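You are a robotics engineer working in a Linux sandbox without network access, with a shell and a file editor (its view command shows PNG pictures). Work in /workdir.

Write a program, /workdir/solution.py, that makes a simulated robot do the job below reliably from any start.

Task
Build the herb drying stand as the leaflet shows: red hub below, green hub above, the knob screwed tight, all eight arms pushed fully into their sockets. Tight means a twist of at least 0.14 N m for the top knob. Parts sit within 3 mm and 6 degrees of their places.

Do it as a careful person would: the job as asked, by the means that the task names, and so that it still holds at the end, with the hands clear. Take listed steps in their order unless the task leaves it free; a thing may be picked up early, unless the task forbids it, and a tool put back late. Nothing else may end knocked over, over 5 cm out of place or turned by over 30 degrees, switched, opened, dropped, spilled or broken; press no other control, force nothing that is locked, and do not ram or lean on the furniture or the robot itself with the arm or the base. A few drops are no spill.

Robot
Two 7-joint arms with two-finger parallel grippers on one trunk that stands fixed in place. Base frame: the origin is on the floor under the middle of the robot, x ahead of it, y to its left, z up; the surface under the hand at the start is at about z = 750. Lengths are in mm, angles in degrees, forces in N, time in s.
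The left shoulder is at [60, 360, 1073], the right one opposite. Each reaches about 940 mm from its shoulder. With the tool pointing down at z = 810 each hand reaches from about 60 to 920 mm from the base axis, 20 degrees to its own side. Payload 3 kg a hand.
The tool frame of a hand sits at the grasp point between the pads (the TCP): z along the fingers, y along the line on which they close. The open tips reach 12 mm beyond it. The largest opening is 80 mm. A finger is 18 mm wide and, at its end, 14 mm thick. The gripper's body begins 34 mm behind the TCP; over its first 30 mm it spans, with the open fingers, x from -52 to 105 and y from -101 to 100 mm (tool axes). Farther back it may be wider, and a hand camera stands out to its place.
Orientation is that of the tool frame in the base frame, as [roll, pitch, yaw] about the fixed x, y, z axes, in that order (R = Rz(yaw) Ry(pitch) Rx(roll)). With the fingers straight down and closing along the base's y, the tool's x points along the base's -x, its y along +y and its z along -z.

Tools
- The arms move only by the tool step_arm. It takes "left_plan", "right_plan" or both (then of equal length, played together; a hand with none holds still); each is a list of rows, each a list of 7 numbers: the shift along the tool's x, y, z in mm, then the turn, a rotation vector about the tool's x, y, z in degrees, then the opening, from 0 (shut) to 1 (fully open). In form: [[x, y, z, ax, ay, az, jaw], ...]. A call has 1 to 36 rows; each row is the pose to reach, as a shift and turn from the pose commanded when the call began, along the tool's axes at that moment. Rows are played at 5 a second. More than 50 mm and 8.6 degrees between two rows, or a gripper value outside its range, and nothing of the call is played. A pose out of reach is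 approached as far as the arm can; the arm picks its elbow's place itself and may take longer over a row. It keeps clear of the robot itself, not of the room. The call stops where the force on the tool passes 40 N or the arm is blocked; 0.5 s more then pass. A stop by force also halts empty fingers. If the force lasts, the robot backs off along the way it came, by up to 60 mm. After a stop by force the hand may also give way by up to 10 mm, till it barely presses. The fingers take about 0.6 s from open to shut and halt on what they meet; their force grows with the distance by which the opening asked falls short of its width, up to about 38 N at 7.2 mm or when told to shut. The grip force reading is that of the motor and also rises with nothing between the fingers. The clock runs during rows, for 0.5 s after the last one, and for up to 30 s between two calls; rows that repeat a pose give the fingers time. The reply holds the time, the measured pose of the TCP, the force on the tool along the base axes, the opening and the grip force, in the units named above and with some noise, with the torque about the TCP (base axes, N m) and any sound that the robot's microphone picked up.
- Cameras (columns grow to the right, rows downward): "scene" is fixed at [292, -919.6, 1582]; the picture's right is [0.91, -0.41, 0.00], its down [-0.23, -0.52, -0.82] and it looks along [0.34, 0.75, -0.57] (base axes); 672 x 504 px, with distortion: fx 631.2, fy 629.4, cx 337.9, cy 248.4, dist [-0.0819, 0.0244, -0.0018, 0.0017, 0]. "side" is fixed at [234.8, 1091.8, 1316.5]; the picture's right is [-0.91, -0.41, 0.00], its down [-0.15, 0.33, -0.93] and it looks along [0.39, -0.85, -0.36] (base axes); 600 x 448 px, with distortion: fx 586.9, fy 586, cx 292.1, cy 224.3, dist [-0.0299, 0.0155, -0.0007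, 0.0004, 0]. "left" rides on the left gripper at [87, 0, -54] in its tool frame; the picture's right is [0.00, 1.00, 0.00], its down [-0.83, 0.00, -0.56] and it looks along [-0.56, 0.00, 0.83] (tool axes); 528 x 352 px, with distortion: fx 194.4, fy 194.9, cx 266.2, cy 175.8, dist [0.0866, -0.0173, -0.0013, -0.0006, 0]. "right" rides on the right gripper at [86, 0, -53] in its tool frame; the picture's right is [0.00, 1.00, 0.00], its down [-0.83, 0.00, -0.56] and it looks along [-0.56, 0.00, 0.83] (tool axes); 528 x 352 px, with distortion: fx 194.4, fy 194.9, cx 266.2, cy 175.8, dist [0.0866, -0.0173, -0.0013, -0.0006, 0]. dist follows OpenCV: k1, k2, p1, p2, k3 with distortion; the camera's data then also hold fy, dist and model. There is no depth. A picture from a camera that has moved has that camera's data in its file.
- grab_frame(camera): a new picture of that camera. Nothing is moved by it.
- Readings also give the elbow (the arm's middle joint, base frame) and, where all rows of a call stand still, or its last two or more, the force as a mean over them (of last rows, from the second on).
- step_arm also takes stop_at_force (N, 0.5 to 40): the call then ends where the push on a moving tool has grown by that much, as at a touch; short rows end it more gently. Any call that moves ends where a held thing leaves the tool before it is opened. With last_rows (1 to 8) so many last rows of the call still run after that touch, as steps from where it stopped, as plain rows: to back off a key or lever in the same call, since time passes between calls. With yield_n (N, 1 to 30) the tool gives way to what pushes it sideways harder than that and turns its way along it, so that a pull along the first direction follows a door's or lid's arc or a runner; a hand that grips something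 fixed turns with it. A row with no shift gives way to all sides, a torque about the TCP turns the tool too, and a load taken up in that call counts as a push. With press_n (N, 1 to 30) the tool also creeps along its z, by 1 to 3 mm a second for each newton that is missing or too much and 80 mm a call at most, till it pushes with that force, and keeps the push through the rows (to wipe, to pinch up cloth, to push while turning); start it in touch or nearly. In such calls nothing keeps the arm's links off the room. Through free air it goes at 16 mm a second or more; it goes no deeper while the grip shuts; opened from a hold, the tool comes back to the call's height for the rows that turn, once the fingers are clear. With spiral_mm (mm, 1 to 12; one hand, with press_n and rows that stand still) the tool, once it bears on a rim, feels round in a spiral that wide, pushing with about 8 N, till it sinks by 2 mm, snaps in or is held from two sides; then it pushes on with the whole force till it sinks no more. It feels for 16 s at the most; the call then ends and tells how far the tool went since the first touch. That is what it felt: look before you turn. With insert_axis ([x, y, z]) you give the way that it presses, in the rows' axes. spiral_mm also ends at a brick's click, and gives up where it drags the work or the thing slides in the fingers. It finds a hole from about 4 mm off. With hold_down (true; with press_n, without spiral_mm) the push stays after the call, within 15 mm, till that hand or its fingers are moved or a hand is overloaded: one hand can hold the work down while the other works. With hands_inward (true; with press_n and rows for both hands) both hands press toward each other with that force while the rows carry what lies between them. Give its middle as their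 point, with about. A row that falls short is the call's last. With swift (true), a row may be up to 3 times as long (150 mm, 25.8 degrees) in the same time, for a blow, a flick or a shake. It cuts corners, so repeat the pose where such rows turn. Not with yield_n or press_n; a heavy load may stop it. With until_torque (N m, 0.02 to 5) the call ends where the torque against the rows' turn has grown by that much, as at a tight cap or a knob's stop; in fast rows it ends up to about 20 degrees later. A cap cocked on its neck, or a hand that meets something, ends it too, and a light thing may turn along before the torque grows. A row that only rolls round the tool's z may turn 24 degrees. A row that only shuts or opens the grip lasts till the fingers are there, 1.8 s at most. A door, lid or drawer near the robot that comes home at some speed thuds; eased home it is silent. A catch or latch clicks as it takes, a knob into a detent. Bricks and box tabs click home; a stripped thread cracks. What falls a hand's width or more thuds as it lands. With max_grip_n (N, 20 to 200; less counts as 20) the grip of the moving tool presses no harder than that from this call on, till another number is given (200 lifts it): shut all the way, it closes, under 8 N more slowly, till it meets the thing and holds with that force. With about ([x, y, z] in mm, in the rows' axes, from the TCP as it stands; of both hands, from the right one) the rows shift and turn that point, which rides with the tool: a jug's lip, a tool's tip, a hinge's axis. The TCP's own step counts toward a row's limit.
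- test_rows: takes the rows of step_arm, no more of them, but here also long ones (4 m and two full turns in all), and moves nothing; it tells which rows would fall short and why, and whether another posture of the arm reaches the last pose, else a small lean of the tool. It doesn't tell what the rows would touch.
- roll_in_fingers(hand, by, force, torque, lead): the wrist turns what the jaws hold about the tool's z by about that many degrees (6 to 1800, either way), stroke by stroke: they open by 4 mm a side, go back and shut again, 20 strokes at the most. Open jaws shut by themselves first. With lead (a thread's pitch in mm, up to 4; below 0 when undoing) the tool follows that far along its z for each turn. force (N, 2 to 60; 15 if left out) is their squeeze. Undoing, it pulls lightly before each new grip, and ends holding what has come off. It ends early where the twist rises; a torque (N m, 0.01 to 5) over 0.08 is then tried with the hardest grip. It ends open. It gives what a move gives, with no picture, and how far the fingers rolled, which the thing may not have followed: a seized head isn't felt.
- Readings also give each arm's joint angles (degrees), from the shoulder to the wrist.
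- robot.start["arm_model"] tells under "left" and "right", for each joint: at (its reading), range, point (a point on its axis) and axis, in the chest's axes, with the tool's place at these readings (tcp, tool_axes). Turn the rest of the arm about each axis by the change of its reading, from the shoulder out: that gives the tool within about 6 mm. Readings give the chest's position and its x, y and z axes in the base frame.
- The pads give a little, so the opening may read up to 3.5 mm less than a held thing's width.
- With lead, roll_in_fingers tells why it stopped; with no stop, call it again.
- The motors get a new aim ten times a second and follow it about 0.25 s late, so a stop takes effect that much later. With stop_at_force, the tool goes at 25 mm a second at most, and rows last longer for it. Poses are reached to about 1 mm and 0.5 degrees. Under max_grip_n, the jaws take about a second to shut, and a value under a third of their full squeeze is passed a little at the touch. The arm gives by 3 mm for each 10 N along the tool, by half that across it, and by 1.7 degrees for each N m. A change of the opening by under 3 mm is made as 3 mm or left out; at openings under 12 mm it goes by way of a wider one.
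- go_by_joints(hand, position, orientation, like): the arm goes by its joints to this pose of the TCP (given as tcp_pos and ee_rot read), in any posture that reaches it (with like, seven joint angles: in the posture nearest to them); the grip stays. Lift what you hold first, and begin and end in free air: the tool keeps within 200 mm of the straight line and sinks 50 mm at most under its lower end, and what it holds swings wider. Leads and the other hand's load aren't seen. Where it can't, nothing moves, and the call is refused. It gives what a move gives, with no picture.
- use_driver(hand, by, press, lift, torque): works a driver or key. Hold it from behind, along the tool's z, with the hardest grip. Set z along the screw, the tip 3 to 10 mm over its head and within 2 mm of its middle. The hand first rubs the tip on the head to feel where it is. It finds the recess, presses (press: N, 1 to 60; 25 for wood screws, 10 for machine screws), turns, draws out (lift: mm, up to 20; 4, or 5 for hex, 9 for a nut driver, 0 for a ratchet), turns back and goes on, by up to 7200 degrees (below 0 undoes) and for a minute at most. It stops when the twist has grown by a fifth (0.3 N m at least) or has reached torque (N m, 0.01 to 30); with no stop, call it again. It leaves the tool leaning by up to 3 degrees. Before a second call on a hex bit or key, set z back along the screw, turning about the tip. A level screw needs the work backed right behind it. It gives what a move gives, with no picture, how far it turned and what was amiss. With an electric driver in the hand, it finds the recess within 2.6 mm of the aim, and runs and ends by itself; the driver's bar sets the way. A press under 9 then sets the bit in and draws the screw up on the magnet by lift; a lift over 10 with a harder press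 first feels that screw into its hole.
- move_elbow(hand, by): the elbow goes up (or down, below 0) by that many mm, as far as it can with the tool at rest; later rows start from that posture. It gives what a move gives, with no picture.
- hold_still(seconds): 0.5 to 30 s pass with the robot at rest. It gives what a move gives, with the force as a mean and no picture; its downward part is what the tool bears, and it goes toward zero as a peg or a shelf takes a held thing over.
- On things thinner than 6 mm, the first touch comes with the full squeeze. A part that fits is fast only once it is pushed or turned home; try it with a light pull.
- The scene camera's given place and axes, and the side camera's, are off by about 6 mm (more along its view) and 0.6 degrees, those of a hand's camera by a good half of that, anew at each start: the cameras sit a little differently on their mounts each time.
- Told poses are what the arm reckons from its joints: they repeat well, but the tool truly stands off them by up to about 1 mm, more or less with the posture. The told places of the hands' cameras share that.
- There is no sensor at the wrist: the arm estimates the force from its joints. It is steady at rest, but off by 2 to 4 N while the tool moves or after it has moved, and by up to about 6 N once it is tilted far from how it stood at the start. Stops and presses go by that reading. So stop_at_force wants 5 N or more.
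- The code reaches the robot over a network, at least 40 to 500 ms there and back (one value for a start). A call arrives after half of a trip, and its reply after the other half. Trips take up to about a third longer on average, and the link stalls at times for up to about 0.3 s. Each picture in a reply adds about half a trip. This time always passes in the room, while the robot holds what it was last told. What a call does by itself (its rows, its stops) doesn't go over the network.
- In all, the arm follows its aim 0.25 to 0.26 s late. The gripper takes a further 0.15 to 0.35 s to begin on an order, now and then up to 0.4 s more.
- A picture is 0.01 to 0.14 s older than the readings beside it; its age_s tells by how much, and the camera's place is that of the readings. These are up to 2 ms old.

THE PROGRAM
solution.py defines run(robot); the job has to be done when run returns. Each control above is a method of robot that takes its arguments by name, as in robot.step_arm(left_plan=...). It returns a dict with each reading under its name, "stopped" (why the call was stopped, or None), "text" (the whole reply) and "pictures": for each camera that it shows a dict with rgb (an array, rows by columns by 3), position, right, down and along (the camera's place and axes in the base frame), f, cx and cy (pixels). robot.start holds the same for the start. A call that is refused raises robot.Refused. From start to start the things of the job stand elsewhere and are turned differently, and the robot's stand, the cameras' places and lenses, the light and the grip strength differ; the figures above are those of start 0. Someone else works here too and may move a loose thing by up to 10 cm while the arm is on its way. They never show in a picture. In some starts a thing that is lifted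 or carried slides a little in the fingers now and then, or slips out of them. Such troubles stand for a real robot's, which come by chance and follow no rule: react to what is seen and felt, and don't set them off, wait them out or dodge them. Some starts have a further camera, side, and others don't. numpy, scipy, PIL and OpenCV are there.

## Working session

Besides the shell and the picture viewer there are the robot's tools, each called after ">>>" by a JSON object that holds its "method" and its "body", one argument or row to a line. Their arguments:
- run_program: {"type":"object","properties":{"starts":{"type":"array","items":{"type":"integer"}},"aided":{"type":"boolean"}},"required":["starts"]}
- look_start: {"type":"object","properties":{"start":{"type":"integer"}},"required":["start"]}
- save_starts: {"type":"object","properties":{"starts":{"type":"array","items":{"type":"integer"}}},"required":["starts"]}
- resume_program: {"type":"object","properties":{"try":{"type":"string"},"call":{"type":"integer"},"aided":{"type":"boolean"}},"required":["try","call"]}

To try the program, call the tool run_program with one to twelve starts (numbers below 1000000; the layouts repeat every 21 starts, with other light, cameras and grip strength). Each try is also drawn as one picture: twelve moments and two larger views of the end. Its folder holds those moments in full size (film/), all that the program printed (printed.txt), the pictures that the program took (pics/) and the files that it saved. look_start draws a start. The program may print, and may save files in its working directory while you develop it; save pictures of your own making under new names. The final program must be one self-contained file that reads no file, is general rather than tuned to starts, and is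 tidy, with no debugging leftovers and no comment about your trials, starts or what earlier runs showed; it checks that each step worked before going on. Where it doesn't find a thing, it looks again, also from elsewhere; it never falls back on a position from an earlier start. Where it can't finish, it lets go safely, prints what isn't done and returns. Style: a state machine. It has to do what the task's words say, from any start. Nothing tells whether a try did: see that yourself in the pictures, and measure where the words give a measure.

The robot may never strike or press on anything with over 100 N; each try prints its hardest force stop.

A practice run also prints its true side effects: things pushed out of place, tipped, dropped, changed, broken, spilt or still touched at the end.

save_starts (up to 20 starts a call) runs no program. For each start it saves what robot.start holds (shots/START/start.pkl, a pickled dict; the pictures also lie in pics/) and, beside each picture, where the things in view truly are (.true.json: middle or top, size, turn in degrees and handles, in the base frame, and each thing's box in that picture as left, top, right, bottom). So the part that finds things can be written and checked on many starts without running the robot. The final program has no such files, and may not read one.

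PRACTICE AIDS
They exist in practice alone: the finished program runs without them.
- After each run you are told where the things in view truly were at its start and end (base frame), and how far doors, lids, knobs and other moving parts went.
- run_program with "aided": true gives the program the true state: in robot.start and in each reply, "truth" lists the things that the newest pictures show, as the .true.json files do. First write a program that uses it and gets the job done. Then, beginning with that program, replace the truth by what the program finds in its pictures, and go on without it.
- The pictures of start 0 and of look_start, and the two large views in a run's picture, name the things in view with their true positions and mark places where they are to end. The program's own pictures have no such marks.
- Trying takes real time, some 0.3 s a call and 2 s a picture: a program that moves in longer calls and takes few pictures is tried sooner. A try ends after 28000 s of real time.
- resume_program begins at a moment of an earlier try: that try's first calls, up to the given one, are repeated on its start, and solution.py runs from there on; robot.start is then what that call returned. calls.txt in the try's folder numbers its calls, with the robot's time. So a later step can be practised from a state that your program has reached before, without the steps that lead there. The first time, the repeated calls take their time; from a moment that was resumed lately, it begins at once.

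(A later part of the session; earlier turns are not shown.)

```bash
cd /workdir && sed -n 945,1340p solution.py
```

```text
CELL = 2.0
LYING = turn(Y, -90)   # the axis level, x up
FINE_CLOUDS = {kind: shape.cloud(1.5) for kind, shape in SHAPES.items()}
ON_RESTS = {"post": 23.0, "arm": 14.0}   # how high the rests hold the long things' axes
RISE = {"foot": 6.0, "post": 20.0, "arm": 12.0}   # the height over the board at which a kind is looked for


class TopView:
    """A view laid out on a level plane around the pose T, as if seen from above."""

    def __init__(self, view, T, half, known=()):
        self.eye, self.T = view.eye[:3, 3], T
        u, v = np.meshgrid(*[np.arange(-h, h, CELL) for h in half], indexing="ij")
        self.points = apply(T, np.stack([u, v, 0 * u], -1))
        points = self.points.reshape(-1, 3)
        seen = apply(inverse(view.eye), points)
        pixels = view.project(seen)
        shown = (seen[:, 2] > 0.4 * np.linalg.norm(seen, axis=1)) & view.within(pixels, 2)
        beyond = points[shown] + 40 * unit(points[shown] - self.eye)
        shown[shown] = ~behind(self.eye, beyond, view.hands + list(known), view.tools, 2.0)
        self.shown = shown.reshape(u.shape)
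        self.rgb = view.sample(pixels.reshape(*u.shape, 2))

    def share(self, colour, unseen=0.0):
        return np.where(self.shown, likeness(self.rgb, colour), unseen).astype(np.float32)

    def response(self, share, kind, T):
        """How well the colour shares fit the outline that a thing at T would show, with its middle over each cell."""
        back = inverse(self.T)
        eye, points = apply(back, self.eye), apply(back @ T, FINE_CLOUDS[kind])
        flat = eye + (points - eye) * eye[2] / (eye[2] - points[:, 2:])
        cells = np.round((flat - apply(back @ T, MIDDLE[kind] * Z))[:, :2] / CELL).astype(int)
        reach = np.abs(cells).max(0) + 5
        inner = np.zeros(2 * reach + 1, np.uint8)
        inner[tuple((cells + reach).T)] = 1
        outer = cv2.dilate(inner, np.ones((7, 7))) - inner
        inner = cv2.erode(inner, np.ones((2, 2)))
        return cv2.filter2D(share, -1, inner / inner.sum() - outer / outer.sum(), borderType=cv2.BORDER_CONSTANT)

    def best_place(self, share, kind, T, near):
        """The best response within the cells near, and T shifted to that place."""
        response = np.where(near, self.response(share, kind, T), -1)
        place = self.points[np.unravel_index(response.argmax(), near.shape)]
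        return float(response.max()), shift(*(place - apply(T, MIDDLE[kind] * Z))[:2]) @ T


def colour_gains(views, board):
    """The factors for red, green and blue that would give the mat in the views its usual tint."""
    tops = [TopView(view, board.T, board.half) for view in views]
    rgb = np.vstack([top.rgb[top.share("dull") > 0.5] for top in tops])
    if len(rgb) * CELL ** 2 < 1e4:
        return 1.0
    gains = MAT_TINT / np.median(rgb / rgb[:, 1:2], axis=0)
    return gains / gains.mean()


def find_board(views):
    """The board whose mat the views show, or None."""
    tops = [TopView(view, shift(750, 0, TABLE_HEIGHT + Board.THICKNESS), (400, 850)) for view in views]
    mat = sum(top.share("mat") for top in tops) / np.maximum(sum(top.shown * 1 for top in tops), 1) > 0.45
    mat = cv2.morphologyEx(mat.astype(np.uint8), cv2.MORPH_OPEN, np.ones((9, 9)))
    count, labels, stats, _ = cv2.connectedComponentsWithStats(mat)
    if count < 2 or stats[1:, cv2.CC_STAT_AREA].max() * CELL ** 2 < 5e4:
        return None
    points = tops[0].points[labels == 1 + stats[1:, cv2.CC_STAT_AREA].argmax()]
    turns = [turn(Z, yaw) for yaw in np.arange(-30, 30, 0.5)]
    boxes = [(T, np.percentile(apply(T.T, points[::7]), (0.5, 99.5), axis=0)) for T in turns]
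    T, (low, high) = min(boxes, key=lambda box: np.prod(np.diff(box[1], axis=0)[0, :2]))
    return Board(T @ pose((low + high) / 2), (high - low)[:2] / 2 * 1.01 + Board.RIM)


@lru_cache(maxsize=None)
def ways_to_lie(kind):
    """For each way in which a thing may rest on level ground: its poses at all headings, the middle over the origin."""
    def lying(tilt, height, period, step):
        T = shift(z=height) @ tilt @ shift(z=-MIDDLE[kind])
        return [turn(Z, yaw) @ T for yaw in np.arange(0, period, step)]

    if kind in HUBS:
        return [lying(HERE, 13, 90, 7.5), lying(DOWN, 13, 90, 7.5)]
    if kind == "spacer":
        return [[HERE], lying(LYING, 15, 180, 15)]
    if kind == "knob":
        return [[HERE], lying(LYING, 14, 360, 20)]
    if kind == "post":
        return [lying(LYING, height, 360, 4) for height in (ON_RESTS[kind], 15)]
    if kind == "arm":
        return [lying(LYING, height, 180, 5) for height in (ON_RESTS[kind], 6)]
    return [[HERE]]


def spot(view, board, kind, known, count):
    """Places in a view that look like a kind of thing: for each a score and the poses that it may have there."""
    top = TopView(view, board.T @ shift(x=20, z=RISE.get(kind, 14.0)), board.half + (55, 35), known)
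    share = top.share(SHAPES[kind].colour, 0.2)
    if SHAPES[kind].colour == "wood":
        ground = top.eye + (top.points - top.eye) * (top.eye[2] - board.top) / (top.eye[2] - top.T[2, 3])
        share *= board.inside(ground) > Board.RIM + 2
    ways = ways_to_lie(kind)
    under = pose((*top.eye[:2], board.top), board.T[:3, :3])
    long = kind in ON_RESTS
    rough = np.array([top.response(share, kind, under @ T) for T in ways[0]])
    peaks, found = rough.max(0), []
    for _ in range(count):
        cell = np.unravel_index(peaks.argmax(), peaks.shape)
        if peaks[cell] < 0.15:
            break
        place = top.points[cell]
        near = np.linalg.norm(top.points - place, axis=-1) < 20
        ground = pose((*place[:2], board.height(place)), board.T[:3, :3])
        likely = np.argsort(-rough[:, near].max(1))[:6]
        groups = [ground @ np.array(ways[0])[likely]] if long else [ground @ np.array(way) for way in ways]
        if kind in HUBS and abs(board.inside(place) + 8) < 25:
            groups += [[over_edge(board, T, tilt) for T in groups[0]] for tilt in (10, 20)]
        options = [max((top.best_place(share, kind, T, near) for T in group), key=first) for group in groups]
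        score, T = max(options, key=first)
        if score > 0.25:
            found.append((score, [option for rating, option in options if rating > score - 0.15]))
        covered = cKDTree(apply(T, CLOUDS[kind])[:, :2]).query(top.points[..., :2], distance_upper_bound=18)[0] < 18
        peaks[near | covered] = 0
    return found


def over_edge(board, T, tilt):
    """A hub's pose, tilted as it would be with one side on the board's nearest edge and the other on the table."""
    middle = apply(T, MIDDLE["red"] * Z)
    local = apply(inverse(board.T), middle)[:2]
    k = np.argmin(board.half - np.abs(local))
    outward = board.T[:3, k] * np.sign(local[k])
    return pose((*middle[:2], board.top + 3.5 + 0.28 * tilt)) @ turn(np.cross(Z, outward), tilt) @ pose(-middle) @ T


def recognise(view, board, kind, known, count=2):
    """The things of a kind that a view shows apart from the known ones, as (rating, body), the best first."""
    found = []
    for score, poses in spot(view, board, kind, known, count):
        rolls = (0, 30, 60) if kind == "post" else (0,)
        match, body = best_of(view, board, kind, [T @ turn(Z, roll) for T in poses for roll in rolls], known)
        if kind not in ON_RESTS and body.T[2, 2] < 0.7:
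            match, body = best_of(view, board, kind, [body.T] + look_alikes(view, board, body), known)
        if match > 0.5:
            found.append((score + match, body))
    return sorted(found, key=first, reverse=True)


def best_of(view, board, kind, poses, known):
    """The match and the body that fit a view best from one of the poses; lying tipped over takes a better match."""
    bodies = [Body(kind, T) for T in poses]
    tries = 14 if kind == "knob" else 4
    matches = np.array([measure([view], resting(body, board, 5), known, tries) for body in bodies])
    tipped = np.array([kind not in ON_RESTS and body.T[2, 2] < 0.7 for body in bodies])
    best = np.argmax(matches - 0.06 * tipped - 0.015 * (np.arange(len(poses)) > 0))
    return matches[best], bodies[best]


def look_alikes(view, board, body):
    """Other poses along the line of sight that look much the same: on or off the rests, or standing upright."""
    eye, middle = view.eye[:3, 3], body.middle
    if body.kind in ON_RESTS:
        ways = [(way[0][2, 3], body.T) for way in ways_to_lie(body.kind)]
        ways = [(z, T) for z, T in ways if abs(board.height(middle) + z - middle[2]) > 3]
    else:
        ways = [(MIDDLE[body.kind], turn(Z, heading(body.T[:3, 1])))] if body.T[2, 2] < 0.7 else []
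    places = [eye + (middle - eye) * (board.height(middle) + z - eye[2]) / (middle[2] - eye[2]) for z, _ in ways]
    return [pose(place, T[:3, :3]) @ shift(z=-MIDDLE[body.kind]) for place, (_, T) in zip(places, ways)]


def resting(body, board, doubt):
    """A body at rest, free to be measured: it may be off by doubt mm along the ground.

    If it is near to lying flat, it is taken to do so."""
    axis, middle = body.T[:3, 2], body.middle
    rise, tilt = 2.5, 4.0
    for way in ways_to_lie(body.kind):
        height = board.height(middle) + apply(way[0], MIDDLE[body.kind] * Z)[2]
        if abs(angle(axis, Z) - angle(way[0][:3, 2], Z)) < 4 and abs(middle[2] - height) < 3.5:
            level = axis * (Z if abs(axis[2]) > 0.7 else X + Y)
            body.T = frame((*middle[:2], height), level, body.T[:3, 0]) @ shift(z=-MIDDLE[body.kind])
            rise, tilt = 0.5, 0.5
    roll, yaw = 12 if body.kind == "post" else tilt, 2 if body.kind in ON_RESTS else 5
    return Free([body], [doubt, doubt, rise, roll, tilt, yaw], frame(body.middle, Z, body.T[:3, 2] + 1e-3 * X))


# ----------------------------------------------------------------------------
# Planning: which hand holds a thing where, so that it can be both taken and put in place
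# ----------------------------------------------------------------------------

APPROACH, LIFT = 45.0, 50.0


class Grasp(NamedTuple):
    T: np.ndarray        # the tool's pose in the thing's frame
    width: float         # what the opening reads when the thing is held
    cost: float
    firm: bool = True    # whether it will do for fitting the thing to another

    @property
    def opening(self):
        return self.width + 18


@lru_cache(maxsize=None)
def grasps(kind):
    """The ways in which a thing can be held."""
    def around(base, width, leans, easiest, slack, extra=0.0, yaws=range(0, 360, 15), depth=0.0, power=2):
        """Across base's z, with the hand leaning away from that axis; the cost grows away from the easiest lean."""
        return [Grasp(base @ turn(Z, yaw) @ turn(Y, sign * lean) @ DOWN @ shift(z=-depth), width,
                      extra + ((lean - easiest) / slack) ** power)
                for yaw, lean in product(yaws, leans) for sign in (1, -1)[:1 + (lean > 0)]]

    if kind in HUBS:
        notches = np.arange(0, 360, 90) + 45 * (kind == "red")
        found = around(shift(z=12), 42.8, np.arange(0, 38, 7.5), 0, 32, yaws=notches, depth=5, power=4)
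        loose = around(shift(z=12), 42.8, np.arange(0, 46, 7.5), 0, np.inf, 2.0, notches, depth=8)
        for k, depth in product(range(4), (2, 6)):
            loose += around(socket(kind, k) @ shift(z=-8), 17.6, range(30, 101, 10), 60, 50, 0.6 * depth, depth=depth)
        return found + [grasp._replace(firm=False) for grasp in loose]
    if kind in ("spacer", "knob"):
        base, width = (shift(z=20), 29.4) if kind == "spacer" else (shift(z=18), 27.9)
        shallow = around(base @ shift(z=2), width, range(33, 52, 3), 0, np.inf, 5.0, range(0, 360, 10), depth=5.5)
        return around(base, width, range(0, 76, 15), 0, 55) + shallow
    if kind == "foot":
        return around(shift(z=32), 41.7, range(0, 22, 7), 0, 30)
    if kind == "post":
        return around(shift(z=88), 21.6, range(55, 106, 10), 85, 35)
    found = []
    for z, (depth, extra) in product((45, 57, 70, 85), ((3, 0), (7.3, 2))):
        found += around(shift(z=z), 11.1, range(40, 121, 10), 75, 45, extra, depth=depth)
    return [grasp._replace(cost=grasp.cost + 4 * blindness(grasp.T)) for grasp in found]


def blindness(tool):
    """How badly the camera of a hand that holds an arm sees the socket before the arm's end, from 0 to 1."""
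    camera, mouth = np.array([87.0, 0, -54]), -13 * Z
    x, _, z = apply(inverse(tool), mouth) - camera
    bearing = np.degrees(np.arctan2(-x, z))
    return max(ramp(bearing, 60, 72), ramp(bearing, 4, -6), ramp(angle(apply(tool, camera) - mouth, Z), 28, 12))


def relabelled(body):
    """The poses that a thing can as well be said to have."""
    ends = [HERE]
    if body.kind in ("spacer", "arm"):
        ends.append(shift(z=2 * MIDDLE[body.kind]) @ turn(X, 180))
    T = body.T
    if body.kind in ("spacer", "knob", "arm") and abs(T[2, 2]) < 0.9:
        T = frame(T[:3, 3], T[:3, 2], Z)
    return [T @ end for end in ends]


class Goal(NamedTuple):
    """Where a thing is let go, the pose from which it goes straight there, and what speaks against this choice."""
    T: np.ndarray
    before: np.ndarray
    cost: float = 0.0
    is_joint: bool = False


class Plan(NamedTuple):
    cost: float
    side: str
    T: np.ndarray        # the thing's pose before it is taken
    grasp: Grasp
    goal: Goal


class Reach:
    """What it costs a hand to stand at tool poses; it needs the least gap to things, and is glad of the ample one."""

    def __init__(self, space, least=1.0, ample=4.0):
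        self.space, self.least, self.ample, self.known = space, least, ample, {}

    def __call__(self, T, opening):
        key = opening, *np.round(T[:3, 1:].ravel() * np.tile((50, 50, 1), 3)).astype(int)
            self.known[key] = self.rate(T, opening)

    def rate(self, T, opening):
        if T[2, 2] > 0.3 or not self.space.link.may_reach(T[:3, 3], T[:3, 2]):
            return np.inf, None
        strain, joints = self.space.link.easiest(T)
        gap = -np.inf if joints is None else self.space.hand_gap(T, opening)
        if gap < self.least or self.space.arm_gap(joints) < 0:
            return np.inf, None
        return strain + 2 * max((self.ample - gap) / (self.ample - 1), 0) ** 1.5 * np.sqrt(self.ample / 4), joints

    def along(self, poses, opening):
        """The greatest cost on straight ways through the poses."""
        return max(self(T, opening)[0] for A, B in zip(poses, poses[1:]) for T in [A] + line(A, B, 16))


def ample_gap(goals):
    """By the stand a hand wants room to spare, as the thing may come to sit otherwise in its fingers."""
    return 13.0 if any(goal.is_joint for goal in goals) else 4.0


def best_goal(reach, grasp, goals, start, limit=np.inf):
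    """The cost and the goal to which a thing in this grasp is best taken from the posture start."""
    options = []
    for goal in goals:
        if goal.cost < limit and (grasp.firm or not goal.is_joint):
            cost, joints = reach(goal.T @ grasp.T, grasp.opening)
            if joints is not None:
                options.append((cost, goal.cost + np.sum(((joints - start) / 220) ** 2), goal))
    best = limit, None
    for cost, extra, goal in sorted(options, key=lambda option: option[0] + option[1]):
        if cost + extra >= best[0]:
            break
        T = goal.T @ grasp.T
        cost = extra + (cost + reach.along([goal.before @ grasp.T, T, T @ shift(z=-APPROACH)], grasp.opening)) / 2
        if cost < best[0]:
            best = cost, goal
    return best


def kinship(A, B):
    """How alike two tool poses are, by their places above all: from 0 to 4."""
    step = between(A, B)
    return 2 * np.exp(-np.sum((step[:3] / 10) ** 2)) * (1 + np.exp(-np.sum((step[3:] / 20) ** 2)))


def make_plan(bench, body, goals, lift=LIFT * Z, avoid=(), least_gap=1.0):
    """The easiest way for a hand to take a thing to one of the goals, or None; avoid lists tool poses that failed."""
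    best = Plan(np.inf, None, None, None, None)
    for side in sorted(SIDES, key=lambda side: -SIGN[side] * body.middle[1]):
        taking = Reach(bench.space(side, visits=[]), least_gap)
        lifting = Reach(bench.space(side, body, visits=[]), least_gap)
        placing = Reach(lifting.space, ample=ample_gap(goals))
        options = []
        for T, grasp in product(relabelled(body), grasps(body.kind)):
            tool = T @ grasp.T
            steep = tool[2, 2] < -0.45 or tool[2, 3] > bench.board.top + 60
            if steep and grasp.cost < best.cost and (grasp.firm or not any(goal.is_joint for goal in goals)):
                cost = grasp.cost + sum(kinship(tool, other) for other in avoid)
                options.append((cost + taking(tool, grasp.opening)[0], cost, T, grasp))
        for least, cost, T, grasp in sorted(options, key=first):
            if least >= best.cost:
                break
            tool = T @ grasp.T
            rest, goal = best_goal(placing, grasp, goals, taking(tool, grasp.opening)[1], best.cost - least)
            if goal is not None:
                worst = max(taking.along([tool @ shift(z=-APPROACH), tool], grasp.opening),
                            lifting.along([tool, pose(lift) @ tool], grasp.width))
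                best = min(best, Plan((least + cost + worst) / 2 + rest, side, T, grasp, goal), key=first)
    return best if best.side else None


class Joint(NamedTuple):
    """How a part goes on its host, down its own z."""
    host: str
    seat: np.ndarray     # the part's place in the host's frame
    entry: float         # how far above that place the two meet
    headings: int        # in how many ways it fits round its axis
    releases: tuple      # how far above its place it may be let go; below floor it is pushed home
    floor: float = 0.0   # how far above its place it comes to rest
    aim: float = 0.0     # how far beside the axis, along the seat's x, it is brought to the host


def on_post(kind):
    return shift(z=SEAT[kind] - SEAT["post"])


def in_socket(hub, k):
    """An arm is aimed high: a stand that gives way to it lifts the socket, and so toward the arm's line."""
    return Joint(hub, socket(hub, k) @ shift(z=-SOCKET_DEPTH), SOCKET_DEPTH, 24, (-2,), aim=2.0)


JOINTS = {"post": Joint("foot", shift(z=SEAT["post"]), 22.0, 4, (-1,)),
          "red": Joint("post", on_post("red"), POST_TOP - on_post("red")[2, 3], 4, (1, 12, 24, 36, 50)),
          "spacer": Joint("post", on_post("spacer"), POST_TOP - on_post("spacer")[2, 3], 24, (1, 12, 24)),
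          "green": Joint("post", on_post("green"), POST_TOP - on_post("green")[2, 3], 4, (1,)),
          "knob": Joint("green", shift(z=SEAT["knob"] - SEAT["green"]), 12.0, 24, (6.0,), 7.1),
          **{f"{hub} arm {n + 1}": in_socket(hub, k) for hub in HUBS for n, k in enumerate((0, 1, 3, 2))}}
HOVER = 5.0


def kind_of(name):
    return "arm" if "arm" in name else name


def seat_goals(joint, host):
    """The ways in which a part can be put on its host at the pose host."""
    seats = [host @ joint.seat @ turn(Z, 360 * k / joint.headings) for k in range(joint.headings)]
    return [Goal(T @ shift(z=release), T @ shift(z=joint.entry + HOVER + 25), max(release, 0) / 30, True)
            for T in seats for release in joint.releases]


# ----------------------------------------------------------------------------
# The bench: what is where, and getting about on it
# ----------------------------------------------------------------------------

KIT = {"foot": 1, "red": 1, "green": 1, "spacer": 1, "knob": 1, "post": 1, "arm": 8}
REST_PLACES = {"arm": (20, 110), "post": (10, 175)}
HEADROOM = 25.0
TOUCH_FORCE = 10.0
```

```bash
cd /workdir && cat src/j_bench.py
```

```text
# ----------------------------------------------------------------------------
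# The bench: what is where, and getting about on it
# ----------------------------------------------------------------------------

KIT = {"foot": 1, "red": 1, "green": 1, "spacer": 1, "knob": 1, "post": 1, "arm": 8}
REST_PLACES = {"arm": (20, 110), "post": (10, 175)}
HEADROOM = 25.0
TOUCH_FORCE = 10.0
GOOD, FAIR, POOR = 0.8, 0.55, 0.43   # shares of a thing's edges that must be found


class Trouble(Exception):
    """A step did not go as it should."""


def vacant(body, others):
    """Whether a body's place is not already that of another."""
    taken = cKDTree(np.vstack([apply(b.T, CLOUDS[b.kind]) for b in others if b.kind != "rest"] + [FAR_AWAY]))
    return np.mean(taken.query(apply(body.T, CLOUDS[body.kind]))[0] < 8) < 0.3


def from_above(slant, slack):
    """A wish to look down at about that many degrees from the vertical."""
    return lambda way, axes: ((angle(way, Z) - slant) / slack) ** 2


def unlike(views, target):
    """A wish to look down on a target from another side than the views did, and with the hand turned otherwise."""
    def wish(way, axes):
        cost = from_above(30, 25)(way, axes)
        for view in views:
            turned = np.degrees(Rotation.from_matrix(view.tools[view.side][:3, :3].T @ axes).magnitude())
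            apart = angle(way, view.eye[:3, 3] - target)
            cost += 4 * np.exp(-(turned / 70) ** 2) + 4 * np.exp(-(apart / 30) ** 2)
        return cost
    return wish


class Bench:
    def __init__(self, robot):
        self.rig = Rig(robot)
        self.board = Board(shift(700, 0, TABLE_HEIGHT + Board.THICKNESS), (200, 450))   # the area to search at first
        self.things = []
        self.stand = {}       # the parts that are in their places, by the name of their joint
        self.looks = 0

    @property
    def held(self):
        return next((body for body in self.things if body.hand), None)

    @property
    def next_part(self):
        return next((name for name in JOINTS if name not in self.stand), None)

    def bodies(self, *skip):
        return [body for body in self.things if body not in skip]

    def loose(self, kind):
        return [body for body in self.things if body.kind == kind and body not in self.stand.values()]

    def aloft(self, body):
        return body.hand is None and body.middle[2] > self.board.top + 45

    def nearer_hand(self, point):
        return min(SIDES, key=lambda side: np.linalg.norm(point - self.rig.links[side].shoulder))

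    def space(self, side, *skip, visits=None, headroom=0.0):
        visits = [self.rig.tools[OTHER[side]]] if visits is None else visits
        return Space(self.rig, self.board, side, self.bodies(*skip), visits, headroom)

    # Moving through free air

    def way_to(self, side, joints):
        return self.space(side, headroom=HEADROOM).route(self.rig.joints[side], joints, self.rig.widths[side])

    def way_for(self, side, T):
        """A free way to one of the postures that put the tool at T, or None."""
        postures = (self.rig.links[side].easiest(T, self.rig.joints[side], bond)[1] for bond in (0.12, 1.5, 0))
        return next(filter(None, (self.way_to(side, joints) for joints in postures if joints is not None)), None)

    def travel(self, side, T, others_first=True):
        """Takes a hand to T; if the other one bars the way, that is parked first."""
        way = self.way_for(side, T)
        if way is None and others_first:
            self.park(OTHER[side], False)
            way = self.way_for(side, T)
        if way is None:
            raise Trouble(f"no free way for the {side} hand")
        self.follow(side, way, T)

    def follow(self, side, way, T):
        """Goes through postures; the last one puts the tool at T."""
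        tools = [*self.rig.links[side].forward(np.array(way))[2][:-1], T]
        for start, goal, tool in zip([self.rig.joints[side]] + way, way, tools):
            self.swing(side, start, goal, tool)

    def swing(self, side, start, goal, T):
        """Goes from posture to posture, in parts that keep the tool near a straight line and that the robot accepts."""
        rig, middle = self.rig, (start + goal) / 2
        A, M, B = rig.links[side].forward(np.array([start, middle, goal]))[2]
        stopped = None
        whole = np.linalg.norm((M - (A + B) / 2)[:3, 3]) < 40
        if whole:
            try:
                stopped = rig.swing_to(side, T, goal)
            except rig.robot.Refused:
                whole = np.abs(goal - start).max() < 15
                stopped = whole and rig.go(side, T, 15, stop_at_force=2 * TOUCH_FORCE)
        if stopped:
            raise Trouble(f"the {side} arm did not get through: {stopped}")
        if not whole:
            self.swing(side, start, middle, M)
            self.swing(side, middle, goal, T)

    def park(self, side, others_first=True):
        T = shift(480, 420 * SIGN[side], self.board.top + 270) @ turn(Z, -60 * SIGN[side]) @ DOWN
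        if np.linalg.norm(self.rig.tools[side][:3, 3] - T[:3, 3]) > 30:
            self.travel(side, T, others_first)

    def watch(self, side, points, wish, distance=(105, 170), skip=(), visits=()):
        """A view from where a hand's camera sees the points well, clear of the other hand's visits, or None."""
        self.looks += 1
        space = self.space(side, visits=[self.rig.tools[OTHER[side]], *visits], headroom=HEADROOM)
        for T, joints in vantages(self.rig, space, side, points, self.bodies(*skip), wish, distance, self.looks):
            way = self.way_to(side, joints)
            if way:
                self.follow(side, way, T)
                if self.rig.openings[side] < FULL_OPENING - 5:
                    self.rig.grip(side, FULL_OPENING)
                return self.rig.look(side)
        return None

    def watch_alone(self, points, wish, side=None, **options):
        """A view of the points by the nearer empty hand, with the other one out of the way."""
        nearer = self.nearer_hand(points.mean(0))
        for side in [side] if side else [OTHER[self.held.hand]] if self.held else [nearer, OTHER[nearer]]:
            self.park(OTHER[side])
            if view := self.watch(side, points, wish, **options):
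                return view
        raise Trouble("no place to look from")

    # Finding out where things are

    def overview(self):
        """Pictures from above of the board's three thirds."""
        x, y = self.board.half
        for middle in (0.64 * y, 0, -0.64 * y):
            patch = [(u, middle + v, 15) for u in np.linspace(-x, x + 40, 5) for v in np.linspace(-y, y, 5) * 0.36]
            yield self.watch_alone(apply(self.board.T, patch), from_above(0, 18), distance=(250, 320))

    def take_stock(self, views, kinds):
        """Adds the things of these kinds that the views show and that are not yet known."""
        for kind in kinds:
            missing = KIT[kind] - sum(body.kind == kind for body in self.things)
            found = [option for view in views if missing
                     for option in recognise(view, self.board, kind, self.things, missing + 1)]
            for _, body in sorted(found, key=first, reverse=True):
                if missing and vacant(body, self.things):
                    self.things.append(body)
                    missing -= 1

    def mark_rests(self, body):
        """Notes the blocks under a long thing that lies higher than the board."""
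        if body.kind in ON_RESTS and abs(body.middle[2] - self.board.top - ON_RESTS[body.kind]) < 2.5:
            for z in REST_PLACES[body.kind]:
                place = *apply(body.T, z * Z)[:2], self.board.top + ON_RESTS["arm"]
                rest = Body("rest", frame(place, body.T[:3, 2], Z))
                apart = {b: np.linalg.norm(b.middle - rest.middle) for b in self.loose("rest")}
                self.things = self.bodies(*(b for b in apart if apart[b] < 12))
                if not 12 <= min(apart.values(), default=np.inf) < 42:   # else the thing has shifted on its rests
                    self.things.append(rest)

    def calibrate(self, side, foot, far_views):
        """Measures how a hand's camera really sits on its mount, from several sides of the foot."""
        rig, views, places = self.rig, [], []
        points = apply(foot.T, CLOUDS["foot"][::9])
        for _ in range(8):
            view = self.watch_alone(points, unlike(views, foot.middle), side, distance=(135, 190), skip=[foot])
            seen = Body("foot", foot.T)
            free = Free([seen], [8, 8, 5, 0.5, 0.5, 20])
            fit([view], [free], self.bodies(foot), spans=(16, 12, 8, 6))
            if measure([view], free, self.bodies(foot)) > FAIR:
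                views.append(view)
                places.append(seen.T[:3, 3])
            if len(views) == 5:
                break
        else:
            raise Trouble(f"the {side} camera does not see the foot well")
        rows = np.vstack([np.hstack([np.eye(3), -view.eye[:3, :3]]) for view in views] + [np.eye(6)[3:] / 6])
        solution = np.linalg.lstsq(rows, np.r_[np.ravel(places), 0, 0, 0], rcond=None)[0]
        rig.mounts[side] = rig.mounts[side] @ pose(solution[3:])
        foot.T = pose((*solution[:2], self.board.top), seen.T[:3, :3])
        far_views = [view for view in far_views if view.side == side]
        fit(views, [resting(foot, self.board, 3)], self.things, told_mount=rig.told_mounts[side])
        free = [resting(body, self.board, 4) for body in [foot] + self.bodies(foot) if body.kind != "rest"]
        fit(views + far_views, free, self.things, (6, 6, 4, 3, 2, 2), rig.told_mounts[side])
        if min(free[0].match([k]) for k in range(len(views))) < FAIR:
            rig.mounts[side] = rig.told_mounts[side]
            raise Trouble(f"the {side} camera's pictures of the foot disagree")

    def missing(self):
        return [kind for kind, count in KIT.items() if sum(body.kind == kind for body in self.things) < count]

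    def search(self):
        """Looks over the board until every part is known. If one stays lost, it may have been taken for another."""
        overview, views = self.overview(), []
        while self.missing() and (view := next(overview, None)):
            views.append(view)
            self.take_stock([view], self.missing())
        if self.missing():
            lying = [b for kind in KIT for b in self.loose(kind) if b.hand is None and not self.aloft(b)]
            self.things = self.bodies(*lying)
            self.take_stock(views, KIT)
            for body in lying:
                if body.kind in self.missing() and vacant(body, self.things):
                    self.things.append(body)

    def locate(self, kind, body=None):
        """A loose thing of a kind (body, if that is still to be found), measured from near, and the view of it."""
        for attempt in range(6):
            if not self.loose(kind):
                self.search()
                continue
            body = body or self.loose(kind)[0]
            believed, others = body.middle, self.bodies(body)
            near = (150, 200) if kind == "post" else (115, 170)
            view = self.watch_alone(apply(body.T, CLOUDS[kind][::7]), from_above(20, 25), distance=near, skip=[body])
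            if measure([view], resting(body, self.board, 3), others) < GOOD or kind == "arm":
                seen = [b.T for _, b in recognise(view, self.board, kind, others) if vacant(b, others)]
                body.T = best_of(view, self.board, kind, [body.T] + seen[:1], others)[1].T
            match, seen = best_of(view, self.board, kind, [body.T] + look_alikes(view, self.board, body), others)
            body.T = seen.T
            if match < FAIR:
                self.things.remove(body)
                body = None
                self.search()
            elif match > GOOD - 0.06 * attempt and np.linalg.norm(body.middle - believed) < 30:
                self.mark_rests(body)
                return body, view
        raise Trouble(f"the {kind} is not to be found")
```

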